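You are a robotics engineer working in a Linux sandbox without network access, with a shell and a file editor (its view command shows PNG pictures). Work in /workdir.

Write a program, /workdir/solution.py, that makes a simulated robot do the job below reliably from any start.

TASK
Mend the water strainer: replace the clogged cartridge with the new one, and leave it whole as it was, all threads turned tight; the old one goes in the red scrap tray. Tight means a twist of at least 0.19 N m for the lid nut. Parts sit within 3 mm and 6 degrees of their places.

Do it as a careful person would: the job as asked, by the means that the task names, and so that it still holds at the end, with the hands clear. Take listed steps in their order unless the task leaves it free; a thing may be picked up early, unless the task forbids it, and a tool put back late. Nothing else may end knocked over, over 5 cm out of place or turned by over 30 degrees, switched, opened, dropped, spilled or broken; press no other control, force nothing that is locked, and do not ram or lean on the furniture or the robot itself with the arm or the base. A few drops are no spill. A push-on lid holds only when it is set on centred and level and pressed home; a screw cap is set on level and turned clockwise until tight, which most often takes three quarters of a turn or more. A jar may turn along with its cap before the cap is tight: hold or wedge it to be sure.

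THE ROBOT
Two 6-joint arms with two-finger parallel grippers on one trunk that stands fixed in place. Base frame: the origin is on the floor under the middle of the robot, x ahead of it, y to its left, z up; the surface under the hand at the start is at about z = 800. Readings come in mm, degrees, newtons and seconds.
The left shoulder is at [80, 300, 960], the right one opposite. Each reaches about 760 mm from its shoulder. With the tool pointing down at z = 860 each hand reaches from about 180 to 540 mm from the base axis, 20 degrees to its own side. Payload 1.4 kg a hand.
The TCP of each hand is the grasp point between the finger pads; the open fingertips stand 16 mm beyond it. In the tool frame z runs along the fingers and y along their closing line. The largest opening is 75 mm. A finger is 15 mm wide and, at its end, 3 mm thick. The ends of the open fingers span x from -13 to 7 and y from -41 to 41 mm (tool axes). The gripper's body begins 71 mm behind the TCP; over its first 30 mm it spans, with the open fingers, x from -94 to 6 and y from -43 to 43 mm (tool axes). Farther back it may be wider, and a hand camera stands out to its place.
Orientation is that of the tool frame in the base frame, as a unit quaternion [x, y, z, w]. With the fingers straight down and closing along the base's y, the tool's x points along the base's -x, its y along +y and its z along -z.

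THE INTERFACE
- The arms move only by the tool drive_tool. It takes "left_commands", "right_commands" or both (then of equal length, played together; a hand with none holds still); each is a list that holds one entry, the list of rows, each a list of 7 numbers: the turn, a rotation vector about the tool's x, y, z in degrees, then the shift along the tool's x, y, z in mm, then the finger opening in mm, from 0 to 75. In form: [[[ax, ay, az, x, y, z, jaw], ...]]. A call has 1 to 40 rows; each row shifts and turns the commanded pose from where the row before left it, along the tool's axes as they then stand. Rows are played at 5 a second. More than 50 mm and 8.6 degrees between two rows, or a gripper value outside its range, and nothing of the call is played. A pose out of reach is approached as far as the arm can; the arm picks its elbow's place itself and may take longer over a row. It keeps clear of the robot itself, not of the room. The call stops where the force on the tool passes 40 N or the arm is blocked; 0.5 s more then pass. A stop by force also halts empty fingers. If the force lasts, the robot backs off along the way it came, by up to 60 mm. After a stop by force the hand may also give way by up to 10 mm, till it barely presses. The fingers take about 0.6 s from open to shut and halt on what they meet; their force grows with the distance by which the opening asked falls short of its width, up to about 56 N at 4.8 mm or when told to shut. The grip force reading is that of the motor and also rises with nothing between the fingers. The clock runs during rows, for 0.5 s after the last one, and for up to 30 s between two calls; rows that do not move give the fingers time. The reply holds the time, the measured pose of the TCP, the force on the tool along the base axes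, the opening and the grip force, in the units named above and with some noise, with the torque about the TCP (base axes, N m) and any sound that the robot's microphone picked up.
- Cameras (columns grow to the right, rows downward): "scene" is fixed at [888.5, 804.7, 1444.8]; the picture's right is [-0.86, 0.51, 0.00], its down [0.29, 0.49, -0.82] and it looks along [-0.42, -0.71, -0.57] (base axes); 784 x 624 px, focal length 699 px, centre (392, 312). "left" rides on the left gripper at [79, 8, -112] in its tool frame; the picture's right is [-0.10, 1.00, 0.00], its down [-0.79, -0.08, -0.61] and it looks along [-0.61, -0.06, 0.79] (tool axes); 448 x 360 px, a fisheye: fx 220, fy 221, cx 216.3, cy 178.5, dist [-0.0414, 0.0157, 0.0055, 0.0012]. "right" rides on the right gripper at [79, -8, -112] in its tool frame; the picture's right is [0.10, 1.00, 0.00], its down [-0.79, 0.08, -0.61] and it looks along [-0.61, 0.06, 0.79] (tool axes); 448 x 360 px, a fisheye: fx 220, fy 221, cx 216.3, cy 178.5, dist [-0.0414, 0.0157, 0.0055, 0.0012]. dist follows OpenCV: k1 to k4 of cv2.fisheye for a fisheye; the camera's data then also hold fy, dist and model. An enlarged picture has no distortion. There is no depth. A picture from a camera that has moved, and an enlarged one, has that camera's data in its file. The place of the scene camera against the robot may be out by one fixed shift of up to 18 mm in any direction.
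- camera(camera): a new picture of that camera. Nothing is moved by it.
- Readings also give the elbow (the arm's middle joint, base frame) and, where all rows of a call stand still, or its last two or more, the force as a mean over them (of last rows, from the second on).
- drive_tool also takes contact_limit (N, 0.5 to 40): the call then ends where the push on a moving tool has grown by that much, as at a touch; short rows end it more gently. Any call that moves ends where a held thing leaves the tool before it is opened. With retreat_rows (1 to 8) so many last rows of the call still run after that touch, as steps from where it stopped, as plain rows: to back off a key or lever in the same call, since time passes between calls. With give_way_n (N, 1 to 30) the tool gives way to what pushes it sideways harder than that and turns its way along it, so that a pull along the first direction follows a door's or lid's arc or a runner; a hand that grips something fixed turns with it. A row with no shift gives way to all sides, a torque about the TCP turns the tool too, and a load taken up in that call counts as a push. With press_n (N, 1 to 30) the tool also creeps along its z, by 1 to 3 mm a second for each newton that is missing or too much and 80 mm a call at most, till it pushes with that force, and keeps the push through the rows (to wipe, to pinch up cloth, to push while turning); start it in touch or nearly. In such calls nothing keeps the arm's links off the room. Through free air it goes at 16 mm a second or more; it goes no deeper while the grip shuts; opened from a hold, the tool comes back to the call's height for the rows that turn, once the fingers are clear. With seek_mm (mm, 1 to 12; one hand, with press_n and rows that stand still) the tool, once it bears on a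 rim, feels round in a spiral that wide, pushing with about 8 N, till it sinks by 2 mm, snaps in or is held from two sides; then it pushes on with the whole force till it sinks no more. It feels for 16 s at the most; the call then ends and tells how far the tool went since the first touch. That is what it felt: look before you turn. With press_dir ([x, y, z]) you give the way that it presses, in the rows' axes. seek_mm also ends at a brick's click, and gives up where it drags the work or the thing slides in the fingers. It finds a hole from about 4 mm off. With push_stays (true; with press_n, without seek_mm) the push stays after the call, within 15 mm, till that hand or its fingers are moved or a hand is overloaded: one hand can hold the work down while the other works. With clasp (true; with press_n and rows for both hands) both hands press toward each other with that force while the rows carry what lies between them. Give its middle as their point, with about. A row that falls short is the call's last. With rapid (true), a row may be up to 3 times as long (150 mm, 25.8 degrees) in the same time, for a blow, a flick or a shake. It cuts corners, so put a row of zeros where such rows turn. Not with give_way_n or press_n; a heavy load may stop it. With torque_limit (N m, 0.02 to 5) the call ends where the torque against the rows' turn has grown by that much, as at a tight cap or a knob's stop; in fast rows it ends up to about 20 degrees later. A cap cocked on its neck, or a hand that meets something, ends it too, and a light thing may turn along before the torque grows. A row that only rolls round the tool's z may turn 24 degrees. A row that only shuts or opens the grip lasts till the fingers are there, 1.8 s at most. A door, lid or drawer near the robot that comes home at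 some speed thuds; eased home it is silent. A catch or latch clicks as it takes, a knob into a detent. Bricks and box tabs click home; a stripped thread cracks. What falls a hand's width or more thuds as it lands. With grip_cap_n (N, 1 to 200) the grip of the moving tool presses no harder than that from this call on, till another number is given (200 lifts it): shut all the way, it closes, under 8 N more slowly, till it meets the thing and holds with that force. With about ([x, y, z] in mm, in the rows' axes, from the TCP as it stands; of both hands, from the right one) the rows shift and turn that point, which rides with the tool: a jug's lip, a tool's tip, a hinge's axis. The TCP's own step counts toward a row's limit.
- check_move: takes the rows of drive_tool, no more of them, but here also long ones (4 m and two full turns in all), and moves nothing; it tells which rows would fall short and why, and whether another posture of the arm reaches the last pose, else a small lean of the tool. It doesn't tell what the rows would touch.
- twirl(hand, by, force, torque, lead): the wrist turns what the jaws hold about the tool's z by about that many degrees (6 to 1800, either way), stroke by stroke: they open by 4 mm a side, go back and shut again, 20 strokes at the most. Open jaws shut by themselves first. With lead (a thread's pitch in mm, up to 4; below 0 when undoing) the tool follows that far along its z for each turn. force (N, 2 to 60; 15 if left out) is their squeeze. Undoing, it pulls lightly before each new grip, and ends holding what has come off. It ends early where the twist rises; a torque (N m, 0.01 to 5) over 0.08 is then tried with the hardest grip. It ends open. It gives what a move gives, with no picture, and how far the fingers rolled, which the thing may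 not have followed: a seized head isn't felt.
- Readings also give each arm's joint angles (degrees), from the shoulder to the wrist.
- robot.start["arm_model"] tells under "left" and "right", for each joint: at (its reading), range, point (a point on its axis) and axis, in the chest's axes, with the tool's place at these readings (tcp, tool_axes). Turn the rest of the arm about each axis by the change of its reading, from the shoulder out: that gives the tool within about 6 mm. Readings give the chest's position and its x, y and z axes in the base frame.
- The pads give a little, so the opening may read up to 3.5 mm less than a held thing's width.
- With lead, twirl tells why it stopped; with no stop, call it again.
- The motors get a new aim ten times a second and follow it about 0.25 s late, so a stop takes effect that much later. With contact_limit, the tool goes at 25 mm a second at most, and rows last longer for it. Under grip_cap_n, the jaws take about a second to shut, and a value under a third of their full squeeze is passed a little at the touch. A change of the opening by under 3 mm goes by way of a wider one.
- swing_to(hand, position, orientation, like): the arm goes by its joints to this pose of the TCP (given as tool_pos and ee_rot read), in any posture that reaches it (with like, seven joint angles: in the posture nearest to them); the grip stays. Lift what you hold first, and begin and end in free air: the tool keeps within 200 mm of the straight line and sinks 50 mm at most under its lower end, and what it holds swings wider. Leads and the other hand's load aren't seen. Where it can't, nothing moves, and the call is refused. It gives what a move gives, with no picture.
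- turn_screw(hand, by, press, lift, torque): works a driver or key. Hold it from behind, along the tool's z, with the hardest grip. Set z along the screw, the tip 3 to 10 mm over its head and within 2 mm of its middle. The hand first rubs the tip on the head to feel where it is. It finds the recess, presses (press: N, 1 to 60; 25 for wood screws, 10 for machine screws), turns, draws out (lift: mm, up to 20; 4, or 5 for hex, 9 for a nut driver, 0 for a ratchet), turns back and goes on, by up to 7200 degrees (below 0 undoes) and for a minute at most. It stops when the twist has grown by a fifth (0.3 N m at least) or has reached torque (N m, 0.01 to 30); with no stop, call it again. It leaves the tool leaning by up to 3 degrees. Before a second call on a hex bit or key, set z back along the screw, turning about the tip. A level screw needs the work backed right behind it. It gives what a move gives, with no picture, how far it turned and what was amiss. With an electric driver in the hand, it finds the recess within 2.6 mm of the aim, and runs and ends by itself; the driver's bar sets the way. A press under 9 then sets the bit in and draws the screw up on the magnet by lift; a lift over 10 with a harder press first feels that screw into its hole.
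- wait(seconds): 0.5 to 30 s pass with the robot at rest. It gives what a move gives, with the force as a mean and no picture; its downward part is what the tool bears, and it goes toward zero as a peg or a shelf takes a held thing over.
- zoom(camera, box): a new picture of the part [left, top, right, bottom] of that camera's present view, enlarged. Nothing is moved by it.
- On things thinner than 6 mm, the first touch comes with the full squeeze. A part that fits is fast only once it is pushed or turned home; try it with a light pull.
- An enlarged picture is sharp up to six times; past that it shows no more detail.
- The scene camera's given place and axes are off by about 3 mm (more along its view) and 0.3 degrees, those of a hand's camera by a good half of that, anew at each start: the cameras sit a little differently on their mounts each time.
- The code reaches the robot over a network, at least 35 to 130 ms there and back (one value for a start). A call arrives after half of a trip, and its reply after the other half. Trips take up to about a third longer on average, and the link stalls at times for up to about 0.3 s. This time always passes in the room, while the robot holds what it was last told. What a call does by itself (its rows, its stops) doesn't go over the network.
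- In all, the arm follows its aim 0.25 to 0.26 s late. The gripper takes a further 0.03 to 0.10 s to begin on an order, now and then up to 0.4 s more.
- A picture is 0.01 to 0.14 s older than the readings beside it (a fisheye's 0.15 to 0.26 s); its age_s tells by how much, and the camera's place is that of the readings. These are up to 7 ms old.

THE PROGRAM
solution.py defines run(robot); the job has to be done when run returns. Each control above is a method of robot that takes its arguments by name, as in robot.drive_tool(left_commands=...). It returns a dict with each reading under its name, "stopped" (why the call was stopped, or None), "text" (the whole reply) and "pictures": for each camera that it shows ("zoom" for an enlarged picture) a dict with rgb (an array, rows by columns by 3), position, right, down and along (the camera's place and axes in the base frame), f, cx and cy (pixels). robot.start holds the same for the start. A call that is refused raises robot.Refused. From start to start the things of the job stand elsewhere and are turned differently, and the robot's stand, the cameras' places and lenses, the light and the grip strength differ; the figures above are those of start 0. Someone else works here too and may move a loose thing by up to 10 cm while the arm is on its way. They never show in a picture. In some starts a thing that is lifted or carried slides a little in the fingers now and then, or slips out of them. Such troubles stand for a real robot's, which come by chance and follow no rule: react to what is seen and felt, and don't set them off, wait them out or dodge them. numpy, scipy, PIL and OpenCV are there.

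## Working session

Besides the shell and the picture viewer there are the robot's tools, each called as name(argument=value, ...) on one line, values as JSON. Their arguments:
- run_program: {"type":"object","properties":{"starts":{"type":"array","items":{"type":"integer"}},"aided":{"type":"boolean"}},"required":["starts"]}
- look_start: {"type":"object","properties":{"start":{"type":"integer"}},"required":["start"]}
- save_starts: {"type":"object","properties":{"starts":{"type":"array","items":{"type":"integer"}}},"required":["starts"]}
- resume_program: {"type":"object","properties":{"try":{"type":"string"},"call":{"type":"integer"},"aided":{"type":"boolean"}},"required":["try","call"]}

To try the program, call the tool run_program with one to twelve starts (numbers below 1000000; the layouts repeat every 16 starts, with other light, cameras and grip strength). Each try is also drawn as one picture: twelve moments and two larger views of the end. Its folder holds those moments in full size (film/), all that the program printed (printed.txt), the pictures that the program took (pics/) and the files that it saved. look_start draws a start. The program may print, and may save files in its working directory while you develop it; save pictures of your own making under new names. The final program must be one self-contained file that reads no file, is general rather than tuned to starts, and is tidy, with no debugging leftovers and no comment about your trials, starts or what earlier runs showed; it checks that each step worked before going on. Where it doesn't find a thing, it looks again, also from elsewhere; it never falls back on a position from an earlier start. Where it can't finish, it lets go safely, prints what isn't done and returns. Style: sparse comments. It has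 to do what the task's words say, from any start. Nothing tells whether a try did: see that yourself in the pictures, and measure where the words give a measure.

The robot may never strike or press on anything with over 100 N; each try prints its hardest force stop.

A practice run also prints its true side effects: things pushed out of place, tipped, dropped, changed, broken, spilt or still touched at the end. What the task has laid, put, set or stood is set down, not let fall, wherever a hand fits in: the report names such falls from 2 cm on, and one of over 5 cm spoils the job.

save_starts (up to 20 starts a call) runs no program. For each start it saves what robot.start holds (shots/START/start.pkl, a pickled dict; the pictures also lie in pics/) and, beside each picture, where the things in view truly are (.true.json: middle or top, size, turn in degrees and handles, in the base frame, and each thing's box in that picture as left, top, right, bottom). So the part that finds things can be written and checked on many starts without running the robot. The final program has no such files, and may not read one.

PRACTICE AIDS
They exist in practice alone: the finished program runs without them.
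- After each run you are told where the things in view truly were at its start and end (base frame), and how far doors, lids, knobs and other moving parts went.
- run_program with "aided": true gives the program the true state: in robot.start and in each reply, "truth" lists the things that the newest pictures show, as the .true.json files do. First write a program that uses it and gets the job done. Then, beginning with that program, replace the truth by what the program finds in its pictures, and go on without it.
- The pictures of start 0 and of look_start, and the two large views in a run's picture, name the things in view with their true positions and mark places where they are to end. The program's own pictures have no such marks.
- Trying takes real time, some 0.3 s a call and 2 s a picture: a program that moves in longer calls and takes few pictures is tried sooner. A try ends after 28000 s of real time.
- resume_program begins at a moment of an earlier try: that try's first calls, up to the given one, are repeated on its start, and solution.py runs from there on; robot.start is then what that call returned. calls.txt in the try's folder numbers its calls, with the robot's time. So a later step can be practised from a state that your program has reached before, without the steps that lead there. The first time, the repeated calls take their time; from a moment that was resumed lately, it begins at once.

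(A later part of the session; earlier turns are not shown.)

run_program(starts=[35,37,38,39,40,42,43,45,46,47,49,50], aided=true)

```text
start 35: the program ran to its end; ended at 805 s after 460 calls; force stops 0; side effects: none; picture: runs/024_start35/film.png
truly, at the start (base frame, mm): strainer body middle [450.0, -50.0, 830.0], turned -91.0 degrees; new cartridge middle [526.0, -233.0, 825.0], turned -114.0 degrees; strainer lid middle [450.0, -50.0, 854.0], turned -91.0 degrees; lid nut middle [451.0, 6.0, 858.0], turned -91.0 degrees; lid nut middle [448.0, -106.0, 858.0], turned -91.0 degrees; red scrap tray top [435.0, 131.0, 804.0], turned -89.0 degrees; spares board middle [395.0, -315.0, 810.0], turned -90.0 degrees; scrap tray middle [435.0, 131.0, 815.0], turned -89.0 degrees; tool head middle [605.0, -254.0, 825.0], turned 147.0 degrees; strainer leaflet middle [401.0, 443.0, 933.0], turned -89.0 degrees; white sample pin middle [590.0, 183.0, 831.0], turned -90.0 degrees; yellow sample pin middle [598.0, 207.0, 831.0], turned -90.0 degrees; red sample pin middle [610.0, 169.0, 831.0], turned -90.0 degrees; red sample puck middle [610.0, 190.0, 812.0], turned -90.0 degrees; green sample pin middle [622.0, 207.0, 831.0], turned -90.0 degrees; blue sample pin middle [630.0, 183.0, 831.0], turned -90.0 degrees
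truly, at the end (base frame, mm): strainer body middle [450.0, -50.0, 830.0], turned -91.0 degrees; new cartridge middle [449.0, -51.0, 833.0], turned -91.0 degrees; strainer lid middle [449.0, -51.0, 854.0], turned -91.0 degrees; lid nut middle [451.0, 6.0, 858.0], turned -152.0 degrees; lid nut middle [448.0, -106.0, 858.0], turned -130.0 degrees; clogged cartridge middle [435.0, 120.0, 829.0], turned -64.0 degrees; red scrap tray top [435.0, 131.0, 804.0], turned -89.0 degrees; strainer leaflet middle [401.0, 443.0, 933.0], turned -89.0 degrees; spares board middle [395.0, -315.0, 810.0], turned -90.0 degrees; scrap tray middle [435.0, 131.0, 815.0], turned -89.0 degrees; left shutter lamp middle [602.0, -473.0, 885.0], turned -90.0 degrees; x-ray lamp middle [563.0, -550.0, 885.0], turned -90.0 degrees; white sample pin middle [590.0, 183.0, 831.0], turned -90.0 degrees; yellow sample pin middle [598.0, 207.0, 831.0], turned -90.0 degrees; tool head middle [605.0, -254.0, 825.0], turned 147.0 degrees; green sample pin middle [620.0, 279.0, 831.0], turned -90.0 degrees
truly, parts that move: table top drawer slides from 0 (shut) to 340 (open) mm: 0 at the start, 0 to 0 on the way, 0 at the end; right shutter button slides from 0 (shut) to 3 (open) mm: -0 at the start, -0 to -0 on the way, -0 at the end; left shutter button slides from 0 (shut) to 3 (open) mm: -0 at the start, -0 to -0 on the way, -0 at the end; scan button slides from 0 (shut) to 3 (open) mm: -0 at the start, -0 to -0 on the way, -0 at the end; left mirror knob turns from -150 (shut) to 150 (open) degrees: 0 at the start, 0 to 0 on the way, 0 at the end
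The strainer is mended.

start 37: the program ran to its end; ended at 731 s after 408 calls; force stops 0; side effects: none; picture: runs/024_start37/film.png
truly, at the start (base frame, mm): strainer body middle [443.0, 91.0, 830.0], turned -103.0 degrees; new cartridge middle [317.0, 32.0, 825.0], turned 155.0 degrees; strainer lid middle [443.0, 91.0, 854.0], turned -103.0 degrees; lid nut middle [455.0, 145.0, 858.0], turned -103.0 degrees; lid nut middle [430.0, 36.0, 858.0], turned -103.0 degrees; red scrap tray top [406.0, 288.0, 804.0], turned -100.0 degrees; spares board middle [398.0, -171.0, 810.0], turned -85.0 degrees; x-ray lamp middle [514.0, -400.0, 885.0], turned -90.0 degrees; left shutter lamp middle [552.0, -323.0, 885.0], turned -90.0 degrees; right shutter lamp middle [499.0, -476.0, 885.0], turned -90.0 degrees; scrap tray middle [406.0, 288.0, 815.0], turned -100.0 degrees; left mirror knob middle [640.0, -337.0, 1039.0], turned to 0.0 degrees (shut -150.0, open 150.0); tool head middle [555.0, -104.0, 825.0], turned 147.0 degrees; small spot lamp middle [548.0, -615.0, 943.0], turned -90.0 degrees; white sample pin middle [540.0, 334.0, 831.0], turned -90.0 degrees; red sample pin middle [560.0, 319.0, 831.0], turned -90.0 degrees
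truly, at the end (base frame, mm): strainer body middle [442.0, 91.0, 830.0], turned -103.0 degrees; new cartridge middle [443.0, 91.0, 833.0], turned 173.0 degrees; strainer lid middle [442.0, 91.0, 854.0], turned -103.0 degrees; lid nut middle [455.0, 145.0, 858.0], turned 130.0 degrees; lid nut middle [430.0, 36.0, 858.0], turned -144.0 degrees; clogged cartridge middle [402.0, 276.0, 829.0], turned -76.0 degrees; red scrap tray top [406.0, 288.0, 804.0], turned -100.0 degrees; scrap tray middle [406.0, 288.0, 815.0], turned -100.0 degrees; x-ray lamp middle [514.0, -400.0, 885.0], turned -90.0 degrees; spares board middle [398.0, -171.0, 810.0], turned -85.0 degrees; right shutter lamp middle [499.0, -476.0, 885.0], turned -90.0 degrees; left shutter lamp middle [552.0, -323.0, 885.0], turned -90.0 degrees; white sample pin middle [540.0, 334.0, 831.0], turned -90.0 degrees; strainer leaflet middle [371.0, 614.0, 933.0], turned -90.0 degrees; yellow sample pin middle [548.0, 357.0, 831.0], turned -90.0 degrees; red sample pin middle [560.0, 319.0, 831.0], turned -90.0 degrees
truly, parts that move: left mirror knob turns from -150 (shut) to 150 (open) degrees: 0 at the start, 0 to 0 on the way, 0 at the end; right shutter button slides from 0 (shut) to 3 (open) mm: -0 at the start, -0 to -0 on the way, -0 at the end; scan button slides from 0 (shut) to 3 (open) mm: -0 at the start, -0 to -0 on the way, -0 at the end; left shutter button slides from 0 (shut) to 3 (open) mm: -0 at the start, -0 to -0 on the way, -0 at the end
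The strainer is mended.

start 38: the program ran to its end; ended at 754 s after 439 calls; force stops 0; side effects: none; picture: runs/024_start38/film.png
truly, at the start (base frame, mm): strainer body middle [430.0, 13.0, 830.0], turned -109.0 degrees; new cartridge middle [527.0, -182.0, 825.0], turned 171.0 degrees; strainer lid middle [430.0, 13.0, 854.0], turned -109.0 degrees; lid nut middle [448.0, 65.0, 858.0], turned -109.0 degrees; lid nut middle [411.0, -40.0, 858.0], turned -109.0 degrees; red scrap tray top [415.0, 208.0, 804.0], turned -88.0 degrees; scrap tray middle [415.0, 208.0, 815.0], turned -88.0 degrees; spares board middle [403.0, -239.0, 810.0], turned -82.0 degrees; white sample pin middle [590.0, 233.0, 831.0], turned -90.0 degrees; tool head middle [605.0, -204.0, 825.0], turned 147.0 degrees; yellow sample pin middle [598.0, 257.0, 831.0], turned -90.0 degrees; red sample pin middle [610.0, 219.0, 831.0], turned -90.0 degrees; strainer leaflet middle [410.0, 513.0, 933.0], turned -92.0 degrees; red sample puck middle [610.0, 240.0, 812.0], turned -90.0 degrees; green sample pin middle [622.0, 257.0, 831.0], turned -90.0 degrees; blue sample pin middle [630.0, 233.0, 831.0], turned -90.0 degrees
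truly, at the end (base frame, mm): strainer body middle [430.0, 13.0, 830.0], turned -109.0 degrees; new cartridge middle [430.0, 12.0, 833.0], turned -163.0 degrees; strainer lid middle [429.0, 13.0, 854.0], turned -109.0 degrees; lid nut middle [448.0, 65.0, 858.0], turned 134.0 degrees; lid nut middle [411.0, -40.0, 858.0], turned -131.0 degrees; clogged cartridge middle [413.0, 198.0, 829.0], turned -79.0 degrees; red scrap tray top [415.0, 208.0, 804.0], turned -88.0 degrees; spares board middle [403.0, -239.0, 810.0], turned -82.0 degrees; scrap tray middle [415.0, 208.0, 815.0], turned -88.0 degrees; strainer leaflet middle [410.0, 513.0, 933.0], turned -92.0 degrees; x-ray lamp middle [563.0, -500.0, 885.0], turned -90.0 degrees; left shutter lamp middle [602.0, -423.0, 885.0], turned -90.0 degrees; white sample pin middle [590.0, 233.0, 831.0], turned -90.0 degrees; yellow sample pin middle [598.0, 257.0, 831.0], turned -90.0 degrees; right shutter lamp middle [549.0, -576.0, 885.0], turned -90.0 degrees; red sample pin middle [610.0, 219.0, 831.0], turned -90.0 degrees
truly, parts that move: right shutter button slides from 0 (shut) to 3 (open) mm: -0 at the start, -0 to -0 on the way, -0 at the end; scan button slides from 0 (shut) to 3 (open) mm: -0 at the start, -0 to -0 on the way, -0 at the end; left shutter button slides from 0 (shut) to 3 (open) mm: -0 at the start, -0 to -0 on the way, -0 at the end; voltage dial turns from 0 (shut) to 270 (open) degrees: 270 at the start, 270 to 270 on the way, 270 at the end
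The strainer is mended.

start 39: the program ran to its end; ended at 807 s after 462 calls; force stops 0; side effects: none; picture: runs/024_start39/film.png
truly, at the start (base frame, mm): strainer body middle [432.0, 11.0, 830.0], turned -70.0 degrees; new cartridge middle [456.0, -204.0, 831.0], turned -73.0 degrees; strainer lid middle [432.0, 11.0, 854.0], turned -70.0 degrees; lid nut middle [413.0, 64.0, 858.0], turned -70.0 degrees; lid nut middle [451.0, -41.0, 858.0], turned -70.0 degrees; red scrap tray top [409.0, 205.0, 804.0], turned -92.0 degrees; scrap tray middle [409.0, 205.0, 815.0], turned -92.0 degrees; spares board middle [430.0, -274.0, 810.0], turned -73.0 degrees; white sample pin middle [590.0, 233.0, 831.0], turned -90.0 degrees; yellow sample pin middle [598.0, 257.0, 831.0], turned -90.0 degrees; red sample pin middle [610.0, 219.0, 831.0], turned -90.0 degrees; strainer leaflet middle [419.0, 500.0, 933.0], turned -91.0 degrees; red sample puck middle [610.0, 240.0, 812.0], turned -90.0 degrees; tool head middle [605.0, -204.0, 825.0], turned 147.0 degrees; green sample pin middle [622.0, 257.0, 831.0], turned -90.0 degrees; blue sample pin middle [630.0, 233.0, 831.0], turned -90.0 degrees
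truly, at the end (base frame, mm): strainer body middle [432.0, 11.0, 830.0], turned -70.0 degrees; new cartridge middle [432.0, 11.0, 833.0], turned -46.0 degrees; strainer lid middle [432.0, 11.0, 854.0], turned -70.0 degrees; lid nut middle [413.0, 64.0, 858.0], turned -111.0 degrees; lid nut middle [451.0, -41.0, 858.0], turned -108.0 degrees; clogged cartridge middle [410.0, 192.0, 829.0], turned -39.0 degrees; red scrap tray top [409.0, 205.0, 804.0], turned -92.0 degrees; spares board middle [430.0, -274.0, 810.0], turned -73.0 degrees; scrap tray middle [409.0, 205.0, 815.0], turned -92.0 degrees; strainer leaflet middle [419.0, 500.0, 933.0], turned -91.0 degrees; x-ray lamp middle [563.0, -500.0, 885.0], turned -90.0 degrees; left shutter lamp middle [602.0, -423.0, 885.0], turned -90.0 degrees; right shutter lamp middle [549.0, -576.0, 885.0], turned -90.0 degrees; tool head middle [605.0, -204.0, 825.0], turned 147.0 degrees; white sample pin middle [590.0, 233.0, 831.0], turned -90.0 degrees; yellow sample pin middle [598.0, 257.0, 831.0], turned -90.0 degrees
truly, parts that move: right shutter button slides from 0 (shut) to 3 (open) mm: -0 at the start, -0 to -0 on the way, -0 at the end; scan button slides from 0 (shut) to 3 (open) mm: -0 at the start, -0 to -0 on the way, -0 at the end; left shutter button slides from 0 (shut) to 3 (open) mm: -0 at the start, -0 to -0 on the way, -0 at the end; left mirror knob turns from -150 (shut) to 150 (open) degrees: 0 at the start, 0 to 0 on the way, 0 at the end; voltage dial turns from 0 (shut) to 270 (open) degrees: 270 at the start, 270 to 270 on the way, 270 at the end
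The strainer is mended.

start 40: the program ran to its end; ended at 816 s after 468 calls; force stops 0; side effects: none; picture: runs/024_start40/film.png
truly, at the start (base frame, mm): strainer body middle [435.0, 1.0, 830.0], turned -74.0 degrees; new cartridge middle [296.0, 61.0, 825.0], turned 32.0 degrees; strainer lid middle [435.0, 1.0, 854.0], turned -74.0 degrees; lid nut middle [419.0, 54.0, 858.0], turned -74.0 degrees; lid nut middle [450.0, -53.0, 858.0], turned -74.0 degrees; red scrap tray top [344.0, 181.0, 804.0], turned -89.0 degrees; spares board middle [355.0, -254.0, 810.0], turned -81.0 degrees; left shutter lamp middle [552.0, -423.0, 885.0], turned -90.0 degrees; tool head middle [555.0, -204.0, 825.0], turned 147.0 degrees; scrap tray middle [344.0, 181.0, 815.0], turned -89.0 degrees; x-ray lamp middle [514.0, -500.0, 885.0], turned -90.0 degrees; right shutter lamp middle [499.0, -576.0, 885.0], turned -90.0 degrees; left mirror knob middle [640.0, -437.0, 1039.0], turned to 0.0 degrees (shut -150.0, open 150.0); white sample pin middle [540.0, 234.0, 831.0], turned -90.0 degrees; yellow sample pin middle [548.0, 257.0, 831.0], turned -90.0 degrees; red sample pin middle [560.0, 219.0, 831.0], turned -90.0 degrees
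truly, at the end (base frame, mm): strainer body middle [435.0, 1.0, 830.0], turned -74.0 degrees; new cartridge middle [434.0, 1.0, 833.0], turned 56.0 degrees; strainer lid middle [434.0, 0.0, 854.0], turned -74.0 degrees; lid nut middle [419.0, 54.0, 858.0], turned -98.0 degrees; lid nut middle [450.0, -53.0, 858.0], turned -142.0 degrees; clogged cartridge middle [341.0, 169.0, 829.0], turned -47.0 degrees; red scrap tray top [344.0, 181.0, 804.0], turned -89.0 degrees; spares board middle [355.0, -254.0, 810.0], turned -81.0 degrees; scrap tray middle [344.0, 181.0, 815.0], turned -89.0 degrees; strainer leaflet middle [376.0, 496.0, 933.0], turned -88.0 degrees; x-ray lamp middle [514.0, -500.0, 885.0], turned -90.0 degrees; left shutter lamp middle [552.0, -423.0, 885.0], turned -90.0 degrees; right shutter lamp middle [499.0, -576.0, 885.0], turned -90.0 degrees; white sample pin middle [540.0, 234.0, 831.0], turned -90.0 degrees; yellow sample pin middle [548.0, 257.0, 831.0], turned -90.0 degrees; red sample pin middle [560.0, 219.0, 831.0], turned -90.0 degrees
truly, parts that move: left mirror knob turns from -150 (shut) to 150 (open) degrees: 0 at the start, 0 to 0 on the way, 0 at the end; right shutter button slides from 0 (shut) to 3 (open) mm: -0 at the start, -0 to -0 on the way, -0 at the end; left shutter button slides from 0 (shut) to 3 (open) mm: -0 at the start, -0 to -0 on the way, -0 at the end; scan button slides from 0 (shut) to 3 (open) mm: -0 at the start, -0 to -0 on the way, -0 at the end; voltage dial turns from 0 (shut) to 270 (open) degrees: 270 at the start, 270 to 270 on the way, 270 at the end
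The strainer is mended.

start 42: the program ran to its end; ended at 762 s after 435 calls; force stops 0; side effects: none; picture: runs/024_start42/film.png
truly, at the start (base frame, mm): strainer body middle [460.0, 116.0, 830.0], turned -103.0 degrees; new cartridge middle [478.0, -31.0, 825.0], turned -51.0 degrees; strainer lid middle [460.0, 116.0, 854.0], turned -103.0 degrees; lid nut middle [472.0, 171.0, 858.0], turned -103.0 degrees; lid nut middle [447.0, 62.0, 858.0], turned -103.0 degrees; red scrap tray top [389.0, 300.0, 804.0], turned -93.0 degrees; x-ray lamp middle [514.0, -400.0, 885.0], turned -90.0 degrees; left shutter lamp middle [552.0, -323.0, 885.0], turned -90.0 degrees; spares board middle [409.0, -156.0, 810.0], turned -89.0 degrees; right shutter lamp middle [499.0, -476.0, 885.0], turned -90.0 degrees; scrap tray middle [389.0, 300.0, 815.0], turned -93.0 degrees; left mirror knob middle [640.0, -337.0, 1039.0], turned to 0.0 degrees (shut -150.0, open 150.0); tool head middle [555.0, -104.0, 825.0], turned 147.0 degrees; white sample pin middle [540.0, 334.0, 831.0], turned -90.0 degrees; red sample pin middle [560.0, 319.0, 831.0], turned -90.0 degrees; yellow sample pin middle [548.0, 357.0, 831.0], turned -90.0 degrees
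truly, at the end (base frame, mm): strainer body middle [459.0, 116.0, 830.0], turned -103.0 degrees; new cartridge middle [460.0, 116.0, 833.0], turned -37.0 degrees; strainer lid middle [459.0, 116.0, 854.0], turned -103.0 degrees; lid nut middle [472.0, 171.0, 858.0], turned -98.0 degrees; lid nut middle [446.0, 62.0, 858.0], turned -140.0 degrees; clogged cartridge middle [383.0, 290.0, 829.0], turned -78.0 degrees; red scrap tray top [389.0, 300.0, 804.0], turned -93.0 degrees; scrap tray middle [389.0, 300.0, 815.0], turned -93.0 degrees; x-ray lamp middle [514.0, -400.0, 885.0], turned -90.0 degrees; right shutter lamp middle [499.0, -476.0, 885.0], turned -90.0 degrees; spares board middle [409.0, -156.0, 810.0], turned -89.0 degrees; left shutter lamp middle [552.0, -323.0, 885.0], turned -90.0 degrees; white sample pin middle [540.0, 334.0, 831.0], turned -90.0 degrees; strainer leaflet middle [363.0, 619.0, 933.0], turned -87.0 degrees; yellow sample pin middle [548.0, 357.0, 831.0], turned -90.0 degrees; red sample pin middle [560.0, 319.0, 831.0], turned -90.0 degrees
truly, parts that move: left mirror knob turns from -150 (shut) to 150 (open) degrees: 0 at the start, 0 to 0 on the way, 0 at the end; right shutter button slides from 0 (shut) to 3 (open) mm: -0 at the start, -0 to -0 on the way, -0 at the end; scan button slides from 0 (shut) to 3 (open) mm: -0 at the start, -0 to -0 on the way, -0 at the end; left shutter button slides from 0 (shut) to 3 (open) mm: -0 at the start, -0 to -0 on the way, -0 at the end; x-ray off button slides from 0 (shut) to 3 (open) mm: -0 at the start, -0 to -0 on the way, -0 at the end; voltage dial turns from 0 (shut) to 270 (open) degrees: 270 at the start, 270 to 270 on the way, 270 at the end
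The strainer is mended.

start 43: the program ran to its end; ended at 815 s after 465 calls; force stops 0; side effects: none; picture: runs/024_start43/film.png
truly, at the start (base frame, mm): strainer body middle [402.0, 49.0, 830.0], turned -47.0 degrees; new cartridge middle [529.0, 4.0, 825.0], turned -101.0 degrees; strainer lid middle [402.0, 49.0, 854.0], turned -47.0 degrees; lid nut middle [364.0, 90.0, 858.0], turned -47.0 degrees; lid nut middle [441.0, 8.0, 858.0], turned -47.0 degrees; red scrap tray top [392.0, 242.0, 804.0], turned -106.0 degrees; spares board middle [395.0, -216.0, 810.0], turned -94.0 degrees; left shutter lamp middle [602.0, -373.0, 885.0], turned -90.0 degrees; x-ray lamp middle [564.0, -450.0, 885.0], turned -90.0 degrees; scrap tray middle [392.0, 242.0, 815.0], turned -106.0 degrees; right shutter lamp middle [549.0, -526.0, 885.0], turned -90.0 degrees; tool head middle [605.0, -154.0, 825.0], turned 147.0 degrees; left mirror knob middle [690.0, -387.0, 1039.0], turned to 0.0 degrees (shut -150.0, open 150.0); white sample pin middle [590.0, 284.0, 831.0], turned -90.0 degrees; red sample pin middle [610.0, 269.0, 831.0], turned -90.0 degrees; yellow sample pin middle [598.0, 307.0, 831.0], turned -90.0 degrees
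truly, at the end (base frame, mm): strainer body middle [402.0, 49.0, 830.0], turned -47.0 degrees; new cartridge middle [402.0, 50.0, 833.0], turned -104.0 degrees; strainer lid middle [402.0, 50.0, 854.0], turned -47.0 degrees; lid nut middle [364.0, 90.0, 858.0], turned -86.0 degrees; lid nut middle [441.0, 8.0, 858.0], turned -86.0 degrees; clogged cartridge middle [391.0, 230.0, 829.0], turned -17.0 degrees; red scrap tray top [392.0, 242.0, 804.0], turned -106.0 degrees; scrap tray middle [392.0, 242.0, 815.0], turned -106.0 degrees; spares board middle [395.0, -216.0, 810.0], turned -94.0 degrees; strainer leaflet middle [394.0, 547.0, 933.0], turned -92.0 degrees; x-ray lamp middle [564.0, -450.0, 885.0], turned -90.0 degrees; left shutter lamp middle [602.0, -373.0, 885.0], turned -90.0 degrees; right shutter lamp middle [549.0, -526.0, 885.0], turned -90.0 degrees; white sample pin middle [590.0, 284.0, 831.0], turned -90.0 degrees; yellow sample pin middle [598.0, 307.0, 831.0], turned -90.0 degrees; red sample pin middle [610.0, 269.0, 831.0], turned -90.0 degrees
truly, parts that move: left mirror knob turns from -150 (shut) to 150 (open) degrees: 0 at the start, 0 to 0 on the way, 0 at the end; right shutter button slides from 0 (shut) to 3 (open) mm: -0 at the start, -0 to -0 on the way, -0 at the end; scan button slides from 0 (shut) to 3 (open) mm: -0 at the start, -0 to -0 on the way, -0 at the end; left shutter button slides from 0 (shut) to 3 (open) mm: -0 at the start, -0 to -0 on the way, -0 at the end; x-ray off button slides from 0 (shut) to 3 (open) mm: -0 at the start, -0 to -0 on the way, -0 at the end
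The strainer is mended.

start 45: the program ran to its end; ended at 764 s after 434 calls; force stops 0; side effects: none; picture: runs/024_start45/film.png
truly, at the start (base frame, mm): strainer body middle [472.0, 77.0, 830.0], turned -120.0 degrees; new cartridge middle [392.0, -111.0, 831.0], turned -97.0 degrees; strainer lid middle [472.0, 77.0, 854.0], turned -120.0 degrees; lid nut middle [500.0, 126.0, 858.0], turned -120.0 degrees; lid nut middle [444.0, 29.0, 858.0], turned -120.0 degrees; red scrap tray top [369.0, 265.0, 804.0], turned -104.0 degrees; spares board middle [340.0, -165.0, 810.0], turned -97.0 degrees; left shutter lamp middle [552.0, -373.0, 885.0], turned -90.0 degrees; x-ray lamp middle [514.0, -450.0, 885.0], turned -90.0 degrees; right shutter lamp middle [499.0, -526.0, 885.0], turned -90.0 degrees; tool head middle [555.0, -154.0, 825.0], turned 147.0 degrees; scrap tray middle [369.0, 265.0, 815.0], turned -104.0 degrees; left mirror knob middle [640.0, -387.0, 1039.0], turned to 0.0 degrees (shut -150.0, open 150.0); white sample pin middle [540.0, 284.0, 831.0], turned -90.0 degrees; red sample pin middle [560.0, 269.0, 831.0], turned -90.0 degrees; yellow sample pin middle [548.0, 307.0, 831.0], turned -90.0 degrees
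truly, at the end (base frame, mm): strainer body middle [472.0, 77.0, 830.0], turned -120.0 degrees; new cartridge middle [472.0, 78.0, 833.0], turned -75.0 degrees; strainer lid middle [471.0, 78.0, 854.0], turned -120.0 degrees; lid nut middle [500.0, 126.0, 858.0], turned -129.0 degrees; lid nut middle [444.0, 29.0, 858.0], turned -157.0 degrees; clogged cartridge middle [364.0, 255.0, 829.0], turned -96.0 degrees; red scrap tray top [369.0, 265.0, 804.0], turned -104.0 degrees; scrap tray middle [369.0, 265.0, 815.0], turned -104.0 degrees; spares board middle [340.0, -165.0, 810.0], turned -97.0 degrees; x-ray lamp middle [514.0, -450.0, 885.0], turned -90.0 degrees; left shutter lamp middle [552.0, -373.0, 885.0], turned -90.0 degrees; strainer leaflet middle [344.0, 570.0, 933.0], turned -91.0 degrees; right shutter lamp middle [499.0, -526.0, 885.0], turned -90.0 degrees; white sample pin middle [540.0, 284.0, 831.0], turned -90.0 degrees; yellow sample pin middle [548.0, 307.0, 831.0], turned -90.0 degrees; red sample pin middle [560.0, 269.0, 831.0], turned -90.0 degrees
truly, parts that move: left mirror knob turns from -150 (shut) to 150 (open) degrees: 0 at the start, 0 to 0 on the way, 0 at the end; right shutter button slides from 0 (shut) to 3 (open) mm: -0 at the start, -0 to -0 on the way, -0 at the end; scan button slides from 0 (shut) to 3 (open) mm: -0 at the start, -0 to -0 on the way, -0 at the end; left shutter button slides from 0 (shut) to 3 (open) mm: -0 at the start, -0 to -0 on the way, -0 at the end; x-ray off button slides from 0 (shut) to 3 (open) mm: -0 at the start, -0 to -0 on the way, -0 at the end; voltage dial turns from 0 (shut) to 270 (open) degrees: 270 at the start, 270 to 270 on the way, 270 at the end
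The strainer is mended.

start 46: the program ran to its end; ended at 736 s after 431 calls; force stops 0; side effects: none; picture: runs/024_start46/film.png
truly, at the start (base frame, mm): strainer body middle [375.0, 6.0, 830.0], turned -107.0 degrees; new cartridge middle [464.0, 20.0, 825.0], turned 3.0 degrees; strainer lid middle [375.0, 6.0, 854.0], turned -107.0 degrees; lid nut middle [392.0, 60.0, 858.0], turned -107.0 degrees; lid nut middle [359.0, -47.0, 858.0], turned -107.0 degrees; red scrap tray top [341.0, 218.0, 804.0], turned -91.0 degrees; scrap tray middle [341.0, 218.0, 815.0], turned -91.0 degrees; spares board middle [383.0, -274.0, 810.0], turned -103.0 degrees; white sample pin middle [540.0, 233.0, 831.0], turned -90.0 degrees; yellow sample pin middle [548.0, 257.0, 831.0], turned -90.0 degrees; red sample pin middle [560.0, 219.0, 831.0], turned -90.0 degrees; red sample puck middle [560.0, 240.0, 812.0], turned -90.0 degrees; tool head middle [555.0, -204.0, 825.0], turned 147.0 degrees; green sample pin middle [572.0, 257.0, 831.0], turned -90.0 degrees; blue sample pin middle [580.0, 233.0, 831.0], turned -90.0 degrees; strainer leaflet middle [371.0, 512.0, 933.0], turned -91.0 degrees
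truly, at the end (base frame, mm): strainer body middle [375.0, 6.0, 830.0], turned -107.0 degrees; new cartridge middle [375.0, 7.0, 833.0], turned -6.0 degrees; strainer lid middle [375.0, 6.0, 854.0], turned -107.0 degrees; lid nut middle [392.0, 60.0, 858.0], turned -162.0 degrees; lid nut middle [359.0, -47.0, 858.0], turned -177.0 degrees; clogged cartridge middle [333.0, 209.0, 829.0], turned -72.0 degrees; red scrap tray top [341.0, 218.0, 804.0], turned -91.0 degrees; spares board middle [383.0, -274.0, 810.0], turned -103.0 degrees; scrap tray middle [341.0, 218.0, 815.0], turned -91.0 degrees; strainer leaflet middle [371.0, 512.0, 933.0], turned -91.0 degrees; left shutter lamp middle [552.0, -423.0, 885.0], turned -90.0 degrees; x-ray lamp middle [513.0, -500.0, 885.0], turned -90.0 degrees; right shutter lamp middle [499.0, -576.0, 885.0], turned -90.0 degrees; white sample pin middle [540.0, 233.0, 831.0], turned -90.0 degrees; yellow sample pin middle [548.0, 257.0, 831.0], turned -90.0 degrees; tool head middle [555.0, -204.0, 825.0], turned 147.0 degrees
truly, parts that move: right shutter button slides from 0 (shut) to 3 (open) mm: -0 at the start, -0 to -0 on the way, -0 at the end; scan button slides from 0 (shut) to 3 (open) mm: -0 at the start, -0 to -0 on the way, -0 at the end; left shutter button slides from 0 (shut) to 3 (open) mm: -0 at the start, -0 to -0 on the way, -0 at the end; voltage dial turns from 0 (shut) to 270 (open) degrees: 270 at the start, 270 to 270 on the way, 270 at the end; cold stream switch turns from 0 (shut) to 90 (open) degrees: 90 at the start, 90 to 90 on the way, 90 at the end
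The strainer is mended.

start 47: the program ran to its end; ended at 818 s after 454 calls; force stops 0; side effects: none; picture: runs/024_start47/film.png
truly, at the start (base frame, mm): strainer body middle [394.0, 101.0, 830.0], turned -65.0 degrees; new cartridge middle [525.0, 29.0, 825.0], turned 172.0 degrees; strainer lid middle [394.0, 101.0, 854.0], turned -65.0 degrees; lid nut middle [371.0, 151.0, 858.0], turned -65.0 degrees; lid nut middle [418.0, 50.0, 858.0], turned -65.0 degrees; red scrap tray top [496.0, 285.0, 804.0], turned -95.0 degrees; spares board middle [423.0, -145.0, 810.0], turned -71.0 degrees; x-ray lamp middle [564.0, -400.0, 885.0], turned -90.0 degrees; left shutter lamp middle [602.0, -323.0, 885.0], turned -90.0 degrees; right shutter lamp middle [549.0, -476.0, 885.0], turned -90.0 degrees; scrap tray middle [496.0, 285.0, 815.0], turned -95.0 degrees; tool head middle [605.0, -104.0, 825.0], turned 147.0 degrees; left mirror knob middle [690.0, -337.0, 1039.0], turned to 0.0 degrees (shut -150.0, open 150.0); white sample pin middle [590.0, 334.0, 831.0], turned -90.0 degrees; small spot lamp middle [598.0, -615.0, 943.0], turned -90.0 degrees; yellow sample pin middle [598.0, 357.0, 831.0], turned -90.0 degrees
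truly, at the end (base frame, mm): strainer body middle [394.0, 101.0, 830.0], turned -65.0 degrees; new cartridge middle [394.0, 101.0, 833.0], turned 171.0 degrees; strainer lid middle [394.0, 101.0, 854.0], turned -65.0 degrees; lid nut middle [371.0, 152.0, 858.0], turned -104.0 degrees; lid nut middle [418.0, 50.0, 858.0], turned -90.0 degrees; clogged cartridge middle [498.0, 273.0, 829.0], turned -36.0 degrees; red scrap tray top [496.0, 285.0, 804.0], turned -95.0 degrees; spares board middle [423.0, -145.0, 810.0], turned -71.0 degrees; scrap tray middle [496.0, 285.0, 815.0], turned -95.0 degrees; x-ray lamp middle [564.0, -400.0, 885.0], turned -90.0 degrees; right shutter lamp middle [549.0, -476.0, 885.0], turned -90.0 degrees; strainer leaflet middle [420.0, 594.0, 933.0], turned -89.0 degrees; left shutter lamp middle [602.0, -323.0, 885.0], turned -90.0 degrees; white sample pin middle [590.0, 334.0, 831.0], turned -90.0 degrees; yellow sample pin middle [598.0, 357.0, 831.0], turned -90.0 degrees; red sample pin middle [610.0, 319.0, 831.0], turned -90.0 degrees
truly, parts that move: left mirror knob turns from -150 (shut) to 150 (open) degrees: 0 at the start, 0 to 0 on the way, 0 at the end; right shutter button slides from 0 (shut) to 3 (open) mm: -0 at the start, -0 to -0 on the way, -0 at the end; scan button slides from 0 (shut) to 3 (open) mm: -0 at the start, -0 to -0 on the way, -0 at the end; left shutter button slides from 0 (shut) to 3 (open) mm: -0 at the start, -0 to -0 on the way, -0 at the end; voltage dial turns from 0 (shut) to 270 (open) degrees: 270 at the start, 270 to 270 on the way, 270 at the end; cold stream switch turns from 0 (shut) to 90 (open) degrees: 90 at the start, 90 to 90 on the way, 90 at the end
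The strainer is mended.

start 49: the program ran to its end; ended at 768 s after 453 calls; force stops 0; side effects: none; picture: runs/024_start49/film.png
truly, at the start (base frame, mm): strainer body middle [436.0, -58.0, 830.0], turned -61.0 degrees; new cartridge middle [543.0, -93.0, 825.0], turned 14.0 degrees; strainer lid middle [436.0, -58.0, 854.0], turned -61.0 degrees; lid nut middle [409.0, -9.0, 858.0], turned -61.0 degrees; lid nut middle [463.0, -107.0, 858.0], turned -61.0 degrees; strainer leaflet middle [465.0, 450.0, 933.0], turned -85.0 degrees; scrap tray middle [511.0, 146.0, 815.0], turned -94.0 degrees; spares board middle [463.0, -309.0, 810.0], turned -94.0 degrees; silver sample puck middle [670.0, 300.0, 812.0], turned -90.0 degrees; red sample puck middle [660.0, 190.0, 812.0], turned -90.0 degrees; table top drawer middle [486.0, 425.0, 646.0], slid to 0.0 (shut 0.0, open 340.0)
truly, at the end (base frame, mm): strainer body middle [435.0, -58.0, 830.0], turned -61.0 degrees; new cartridge middle [436.0, -58.0, 833.0], turned 23.0 degrees; strainer lid middle [435.0, -58.0, 854.0], turned -61.0 degrees; lid nut middle [408.0, -9.0, 858.0], turned -102.0 degrees; lid nut middle [462.0, -108.0, 858.0], turned -100.0 degrees; clogged cartridge middle [509.0, 137.0, 829.0], turned -26.0 degrees; red scrap tray top [511.0, 146.0, 804.0], turned -94.0 degrees; spares board middle [463.0, -309.0, 810.0], turned -94.0 degrees; strainer leaflet middle [465.0, 450.0, 933.0], turned -85.0 degrees; scrap tray middle [511.0, 146.0, 815.0], turned -94.0 degrees; x-ray lamp middle [614.0, -550.0, 885.0], turned -90.0 degrees; left shutter lamp middle [652.0, -473.0, 885.0], turned -90.0 degrees
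truly, parts that move: table top drawer slides from 0 (shut) to 340 (open) mm: 0 at the start, 0 to 0 on the way, 0 at the end; right shutter button slides from 0 (shut) to 3 (open) mm: -0 at the start, -0 to -0 on the way, -0 at the end; scan button slides from 0 (shut) to 3 (open) mm: -0 at the start, -0 to -0 on the way, -0 at the end; cold stream switch turns from 0 (shut) to 90 (open) degrees: 90 at the start, 90 to 90 on the way, 90 at the end; voltage dial turns from 0 (shut) to 270 (open) degrees: 270 at the start, 270 to 270 on the way, 270 at the end; left shutter button slides from 0 (shut) to 3 (open) mm: -0 at the start, -0 to -0 on the way, -0 at the end; x-ray off button slides from 0 (shut) to 3 (open) mm: -0 at the start, -0 to -0 on the way, -0 at the end; x-ray start button slides from 0 (shut) to 3 (open) mm: -0 at the start, -0 to -0 on the way, -0 at the end
The strainer is mended.

start 50: the program ran to its end; ended at 817 s after 465 calls; force stops 0; side effects: none; picture: runs/024_start50/film.png
truly, at the start (base frame, mm): strainer body middle [441.0, -23.0, 830.0], turned -125.0 degrees; new cartridge middle [297.0, 33.0, 825.0], turned 166.0 degrees; strainer lid middle [441.0, -23.0, 854.0], turned -125.0 degrees; lid nut middle [474.0, 23.0, 858.0], turned -125.0 degrees; lid nut middle [409.0, -68.0, 858.0], turned -125.0 degrees; red scrap tray top [405.0, 155.0, 804.0], turned -90.0 degrees; scrap tray middle [405.0, 155.0, 815.0], turned -90.0 degrees; spares board middle [366.0, -258.0, 810.0], turned -73.0 degrees; white sample pin middle [540.0, 183.0, 831.0], turned -90.0 degrees; yellow sample pin middle [548.0, 207.0, 831.0], turned -90.0 degrees; red sample pin middle [560.0, 169.0, 831.0], turned -90.0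 degrees; tool head middle [555.0, -254.0, 825.0], turned 147.0 degrees; red sample puck middle [560.0, 190.0, 812.0], turned -90.0 degrees; strainer leaflet middle [365.0, 448.0, 933.0], turned -92.0 degrees; green sample pin middle [572.0, 207.0, 831.0], turned -90.0 degrees; blue sample pin middle [580.0, 183.0, 831.0], turned -90.0 degrees
truly, at the end (base frame, mm): strainer body middle [441.0, -23.0, 830.0], turned -125.0 degrees; new cartridge middle [441.0, -23.0, 833.0], turned 148.0 degrees; strainer lid middle [440.0, -23.0, 854.0], turned -125.0 degrees; lid nut middle [474.0, 23.0, 858.0], turned -164.0 degrees; lid nut middle [409.0, -68.0, 858.0], turned -135.0 degrees; clogged cartridge middle [404.0, 146.0, 829.0], turned -96.0 degrees; red scrap tray top [405.0, 155.0, 804.0], turned -90.0 degrees; strainer leaflet middle [365.0, 448.0, 933.0], turned -92.0 degrees; spares board middle [366.0, -258.0, 810.0], turned -73.0 degrees; scrap tray middle [405.0, 155.0, 815.0], turned -90.0 degrees; left shutter lamp middle [552.0, -473.0, 885.0], turned -90.0 degrees; x-ray lamp middle [513.0, -550.0, 885.0], turned -90.0 degrees; white sample pin middle [540.0, 183.0, 831.0], turned -90.0 degrees; yellow sample pin middle [548.0, 207.0, 831.0], turned -90.0 degrees; tool head middle [555.0, -254.0, 825.0], turned 147.0 degrees; green sample pin middle [570.0, 279.0, 831.0], turned -90.0 degrees
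truly, parts that move: right shutter button slides from 0 (shut) to 3 (open) mm: -0 at the start, -0 to -0 on the way, -0 at the end; left shutter button slides from 0 (shut) to 3 (open) mm: -0 at the start, -0 to -0 on the way, -0 at the end; scan button slides from 0 (shut) to 3 (open) mm: -0 at the start, -0 to -0 on the way, -0 at the end; x-ray off button slides from 0 (shut) to 3 (open) mm: -0 at the start, -0 to -0 on the way, -0 at the end
The strainer is mended.
```

```bash
cd /workdir; for d in runs/024_*; do echo == $d; grep -E 'TROUBLE|STOP|LOST|FOUND|SOUND|gate' $d/out.txt | cut -c1-170; done; python3 - <<'E'
import re,glob
for d in sorted(glob.glob('/workdir/runs/024_*')):
    t=open(d+'/out.txt').read(); out=[]
    for sec in re.split(r'===== ',t):
        if sec.startswith('screw on'):
            L=[l for l in sec.split('\n') if ' stroke ' in l]
            tq=[float(re.findall(r'\[([^\]]*)\]',l)[3].split()[-1]) for l in L]
            out.append('idle %.0f last %s'%(sorted(tq[:7])[3],[int(v) for v in tq[-6:]]))
    print(d[-7:],out)
E
```

```text
== runs/024_start35
== runs/024_start37
== runs/024_start38
== runs/024_start39
[181|350]    gate [ 3.3 -2.5  5.4 -0.2 -1.3  0. ] 33.32776298030855
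[208|388] FOUND the new cartridge 0 [ 460.4 -224.1  806.2] 0 artridge [456, -204, 831] y-73 t0 | artridge [410, 192, 829] y-39 t0 | lid nut [312, 100, 808] y-94 t0 | lid 
[239|427]    gate [-3.1 -2.4 -3.8 -0.4  0.5  0.1] 35.52902418103843
[366|638] FOUND a nut 0 [ 391.2 -156.6  801.6] -0 lid nut [390, -140, 808] y-94 t0 | lid nut [413, 64, 858] y-111 t0 | lid nut [390, -140, 808] y-94 t0
== runs/024_start40
[222|400] FOUND the lid 0 [353.8   6.2 800.7] -75 iner lid [353, 4, 812] y-75 t0 | lid nut [276, -108, 808] y-82 t0 | lid nut [262, -32, 808] y-117 t0 | lid nut [276, -10
== runs/024_start42
== runs/024_start43
[228|410] STOP stopped in row 9 (left hand): the held thing left the tool; the commanded pose is now the measured one t: 409.7
[228|410] TROUBLE Trouble('a move was stopped') play:675 < drive:689 < move:701 < rise:997 < pick:1364 < fetch:1370 < fit_lid:1731
[228|410] LOST the lid [333.8 -28.5 886.7] iner lid [348, -22, 812] y-70 t0 | lid nut [415, -86, 808] y-72 t0 | lid nut [458, 130, 808] y-53 t0 | lid nut [415, -86, 808] 
== runs/024_start45
[11|20]    gate [-3.8 -4.3 -6.3 -0.6  1.  -0.1] 62.90670694688994
[196|362] FOUND the tray 0 [374.9 258.3 798.6] -15 ray lamp [514, -450, 885] y-90 t0 | rap tray [369, 265, 815] y-104 t0 | f button [688, 220, 863] y0 t0 | lid nut [301, 
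== runs/024_start46
== runs/024_start47
[194|374] TROUBLE Trouble('the fingers do not get round the part') settle_on:1286 < pick:1356 < fetch:1370 < fit_new:1723
== runs/024_start49
== runs/024_start50
[245|432] FOUND the lid 0 [319.4 -63.3 800.6] -106 iner lid [325, -68, 812] y-106 t0 | lid nut [367, 17, 808] y-132 t0 | lid nut [302, 107, 808] y-149 t0 | lid nut [367, 
start35 ['idle 8 last [9, 17, 29, 37, 39, 46]', 'idle 6 last [11, 16, 22, 34, 36, 42]']
start37 ['idle 7 last [6, 5, 14, 28, 31, 40]', 'idle 5 last [7, 25, 31, 36, 37, 45]']
start38 ['idle 7 last [18, 24, 33, 37, 37, 43]', 'idle 8 last [8, 12, 25, 26, 39, 44]']
start39 ['idle 6 last [2, 16, 19, 28, 40, 44]', 'idle 6 last [8, 17, 28, 32, 39, 44]']
start40 ['idle 6 last [11, 11, 19, 33, 32, 44]', 'idle 5 last [3, 11, 23, 33, 35, 41]']
start42 ['idle 7 last [7, 16, 25, 32, 39, 47]', 'idle 6 last [12, 21, 32, 35, 39, 41]']
start43 ['idle 6 last [7, 11, 27, 36, 38, 44]', 'idle 6 last [13, 21, 30, 37, 38, 45]']
start45 ['idle 5 last [9, 16, 23, 30, 34, 39]', 'idle 6 last [9, 13, 26, 26, 37, 41]']
start46 ['idle 2 last [5, 9, 15, 22, 33, 39]', 'idle 5 last [14, 22, 36, 37, 38, 45]']
start47 ['idle 6 last [4, 15, 26, 29, 41, 40]', 'idle 5 last [7, 14, 21, 29, 36, 43]']
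start49 ['idle 4 last [4, 15, 24, 35, 36, 42]', 'idle 6 last [6, 11, 18, 33, 39, 44]']
start50 ['idle 4 last [5, 14, 20, 31, 35, 39]', 'idle 7 last [7, 23, 22, 28, 39, 43]']
```

```bash
cd /workdir && sed -n '/===== fit the new/,/===== put the lid/p' runs/024_start47/out.txt | cut -c1-170 | head -60; grep -B3 -A6 'FOUND' runs/024_start39/out.txt | cut -c1-150
```

```text
[188|365] ===== fit the new cartridge
[188|365] choose left 20 10.6 4
[188|365] pick the new cartridge 0 20 -0
[190|369]    examine the new cartridge 0 0.93 [10.3 -5.2 -1.9 -0.2 -0.6  0. ] [538.7  27.  800.1] 0
[192|371]    examine the new cartridge 0 0.92 [ 0.6 -2.4 -1.9 -0.2 -0.5  0. ] [539.4  24.6 800.1] 0
[194|374]    examine the new cartridge 0 0.93 [-1.5  1.5 -3.1 -0.2 -0.6  0. ] [537.9  26.1 798.9] 0
[194|374]    settle [ -3.4   2.1 -17.7]
[194|374] TROUBLE Trouble('the fingers do not get round the part') settle_on:1286 < pick:1356 < fetch:1370 < fit_new:1723
[197|377]    MOVING [ 1.1 -0.4  1.4] [  -0.4   -0.3   -0.4   78.9    7.7 -112.7]
[198|377]    MOVING [ 1.  -0.4  1.3] [  -0.4   -0.3   -0.7   78.8    7.7 -113. ]
[198|377] seek 0.25 [486.2  31.  801.1] -18.0 1.2 ner body [394, 101, 830] y-65 t0
[199|383]    SLOW 14 6.1 [ 53.5  -7.4 107.1  65.  101.1  35.6]
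[201|383] seek 0.92 [412.1  96.6 799.7] -66.8 1.8 ner body [394, 101, 830] y-65 t0
[201|383] choose left 25 15.1 4
[201|383] pick the new cartridge 0 25 -0
[202|389]    SLOW 14 6.5 [29.6 52.3 48.3 56.8 90.2  2.9]
[203|389]    examine the new cartridge 0 0.92 [-0.8 -0.6 -3.  -0.4 -0.5  0. ] [537.   25.5 799. ] 0
[205|392]    examine the new cartridge 0 0.92 [-0.6  1.  -2.9 -0.4 -0.4  0. ] [536.4  26.4 799.1] 0
[207|394]    examine the new cartridge 0 0.93 [-0.   0.  -4.1 -0.3 -0.4  0. ] [536.4  26.5 797.9] 0
[207|394]    settle [ 1.   0.7 -3. ]
[210|400]    nudge [-6.7  4.9  0. ] [ 0.2 -1.1  1.6 -2.8  4.5  0.5] [8.2 7.5 5.5] [-10.2  -6.7  -6.1]
[211|400]    examine the new cartridge 0 0.93 [ 0.  -0.7 -3.8 -0.3 -0.2  0. ] [536.4  25.7 798.2] 0
[211|400]    settle [ 1.9 -1.6  8. ]
[215|406]    examine the new cartridge 0 0.93 [-0.2  0.2 -3.4 -0.4 -0.3  0. ] [536.2  25.9 798.6] 0
[215|406]    settle [-0.5 -0.2 -2.4]
[216|408] grasp the new cartridge 30.4 [ 2.3 -2.   0.3]
[219|412]    sight 0.91 [ 0.4  1.7 -0.7  0.3 -0.4  0.4] [-0.1  1.2 -0.4] [406.3  98.  -65.9]
[220|412]    held the new cartridge 0.90 [ 0.5 -0.8 -0.3 -1.  -0.9  0. ] tilt 0.9 30.4 1
[222|416]    sight 0.91 [ 0.3  0.  -0.1  0.1 -0.3  0. ] [-0.   1.2 -0.3] [406.2  98.  -65.7]
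[222|416]    servo 8.6 [-0.4 -2.2]
[223|418]    nudge [-1.5 -8.3  0. ] [-0.8 -1.3  2.1 -3.9 -6.7 -0.9] [8.2 7.5 5.5] [-10.4  -7.4  -6.1]
[224|418]    sight 0.91 [ 0.2  0.3 -0.6  0.1 -0.2  0.1] [-0.1  1.2 -0.3] [406.2  97.9 -65.7]
[224|418]    servo 8.5 [-0.4 -0.3]
[226|421]    sight 0.94 [ 0.1  0.6 -0.4  0.1 -0.3  0. ] [-0.1  1.2 -0.3] [406.2  97.9 -65.7]
[226|421] dipped -8.6 [-0.  -0.1 33.4] [-2.1  1.3  0.6] artridge [395, 101, 859] y171 t3 | artridge [498, 273, 829] y-36 t0 | lid nut [372, 259, 808] y-65 t0 | lid nut [3
[228|424]    sight 0.94 [ 0.8 -1.6 -0.6 -0.2 -0.6 -0.2] [-0.1  1.2 -0.3] [406.2  97.9 -65.7]
[228|424] lowered -0.5 [0.6 0.1 7.5] [-0.6  0.2  3.6]
[232|428]    sight 0.93 [-1.   0.  -0.5  0.  -0.1 -0.1] [-0.1  1.2 -0.6] [406.1  98.  -65.7]
[232|428]    seated the new cartridge [67.  0.  0. -0.  0.]
[232|428] artridge [394, 101, 833] y171 t0 | ner body [394, 101, 830] y-65 t0
[232|428] ===== put the lid back
[204|385] pick the new cartridge 0 10 0
[206|388]    examine the new cartridge 0 0.21 [-3.8  0.1  0.2  0.1  0.  -0. ] [ 447.2 -203.7  802.2] -0
[208|388]    examine the new cartridge 0 0.82 [-2.1  0.9  4.2  0.  -0.2  0. ] [ 460.4 -224.1  806.2] 0
[208|388] FOUND the new cartridge 0 [ 460.4 -224.1  806.2] 0 artridge [456, -204, 831] y-73 t0 | artridge [410, 192, 829] y-39 t0 | lid nut [312, 100,
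[208|388] choose right 10 10.3 4
[208|388] pick the new cartridge 0 10 -0
[210|390]    examine the new cartridge 0 0.84 [ 0.6 -0.4  3.8  0.2 -0.2  0. ] [ 461.  -224.5  805.8] -0
[212|393]    examine the new cartridge 0 0.83 [ 0.2 -0.3  3.8  0.1 -0.2  0. ] [ 461.2 -224.8  805.8] -0
[214|395]    examine the new cartridge 0 0.80 [ 0.5  0.4  3.8  0.1 -0.3  0. ] [ 461.8 -224.4  805.8] -0
[214|395]    settle [-0.2  0.1 -0.9]
--
[363|638]    examine a nut 0 0.12 [ -5.3 -12.2  -0.1  -0.   -0.   -0. ] [ 384.2 -150.8  799.9] 26
[365|638]    examine a nut 0 0.15 [ 0.7  1.2 -0.1 -0.   0.   0. ] [453.2 -91.3 799.9] 0
[366|638]    examine a nut 0 0.68 [ 6.2  0.9  1.6  0.3 -0.2  0. ] [ 391.2 -156.6  801.6] -0
[366|638] FOUND a nut 0 [ 391.2 -156.6  801.6] -0 lid nut [390, -140, 808] y-94 t0 | lid nut [413, 64, 858] y-111 t0 | lid nut [390, -140, 808] y-94 t
[366|638] choose right 10 21.8 4
[366|638] pick a nut 0 10 -0
[367|642]    SLOW 4 3.1 [ 26.2  18.8 100.   47.6  89.4   2.2]
[368|642]    examine a nut 0 0.73 [ 2.1 -0.9  2.1  0.3 -0.2  0. ] [ 393.4 -157.5  802.1] -0
[370|644]    examine a nut 0 0.78 [0.7 0.1 0.6 0.1 0.1 0. ] [ 394.1 -157.4  800.6] -0
[372|647]    examine a nut 0 0.73 [ 0.3 -0.2  0.   0.1  0.2 -0. ] [ 394.4 -157.6  800. ] -0
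```

```bash
cd /workdir && ./mk.sh d_job.py e_x6.py && (for n in 4 12; do (FAKE=1 timeout 500 python3 mock.py $n > /tmp/mock_$n.txt 2>&1 &) ; done; sleep 1; while pgrep -f mock.py >/dev/null; do sleep 5; done; for n in 4 12; do echo == $n; tail -2 /tmp/mock_$n.txt | cut -c1-120; grep -E 'TROUBLE|=====|spot .*(True|False)|pick' /tmp/mock/$n/out.txt | cut -c1-120| uniq -f1 | head -32; done)
```

```text
== 4
The strainer is mended.
4 t 475 calls 225 leaflet 99 {-1: [-1, 0.0]} {'lid': [-0.0, 0.0, 42.0], 'old': [196.0, 116.0, 8.0], 'new': [-36.0, -158.
[0|0] ===== raise the hands
[2|3] ===== find the parts
[19|18] ===== tumble new
[19|18] pick the new cartridge 360 38 25
[24|28] spot the new cartridge 286 [ 275. -115.] -80 False
[31|42] ===== restore new
[31|42] pick the new cartridge 90 10 -80
[37|58] spot the new cartridge 90 [ 275. -115.] 70 True
[44|69] pick the new cartridge 90 38 70
[50|85] spot the new cartridge 16 [ 275. -390.] -70 False
[58|103] pick the new cartridge 0 10 -45
[71|130] ===== take off the first nut
[130|251] ===== tumble nut
[130|251] pick a nut 360 38 50
[135|261] spot a nut 286 [ 450. -515.] -100 False
[143|282] pick a nut 270 10 80
[149|298] spot a nut 270 [ 275.  -102.5] 70 True
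[156|312] pick a nut 270 38 70
[162|328] spot a nut 196 [ 450. -515.] -100 False
[170|349] ===== restore nut
[170|349] pick a nut 180 38 0
[176|364] spot a nut 106 [ 450. -515.] -100 False
[184|379] pick a nut 90 10 80
[190|395] spot a nut 90 [ 275.  -102.5] 70 True
[197|409] pick a nut 90 38 70
[203|425] spot a nut 16 [ 450. -515.] -100 False
[211|446] pick a nut 0 10 0
== 12
The strainer is mended.
12 t 411 calls 202 leaflet 99 {-1: [-1, 0.0]} {'lid': [0.0, -0.0, 42.0], 'old': [176.0, 87.0, 8.0], 'new': [229.0, 163.0
[0|0] ===== raise the hands
[2|3] ===== find the parts
[19|18] ===== tumble new
[19|18] pick the new cartridge 360 38 -0
[24|29] spot the new cartridge 286 [ 287.5 -352.5] -70 True
[32|46] ===== restore new
[32|46] pick the new cartridge 90 10 -70
[38|61] spot the new cartridge 90 [ 400.  -352.5] -80 True
[46|78] pick the new cartridge 90 38 -80
[52|94] spot the new cartridge 16 [ 287.5 -352.5] -70 False
[60|111] pick the new cartridge 0 20 -60
[73|139] ===== take off the first nut
[132|261] ===== tumble nut
[132|261] pick a nut 360 38 25
[137|271] spot a nut 286 [ 287.5 -365. ] -60 True
[145|289] pick a nut 270 38 -60
[151|303] spot a nut 196 [ 300.  -352.5] -60 True
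[159|319] ===== restore nut
[159|319] pick a nut 180 38 -50
[165|333] spot a nut 106 [ 325.  -352.5] -70 True
[173|349] pick a nut 90 38 -70
[179|364] spot a nut 16 [ 287.5 -365. ] -60 False
[187|380] pick a nut 0 10 -45
```

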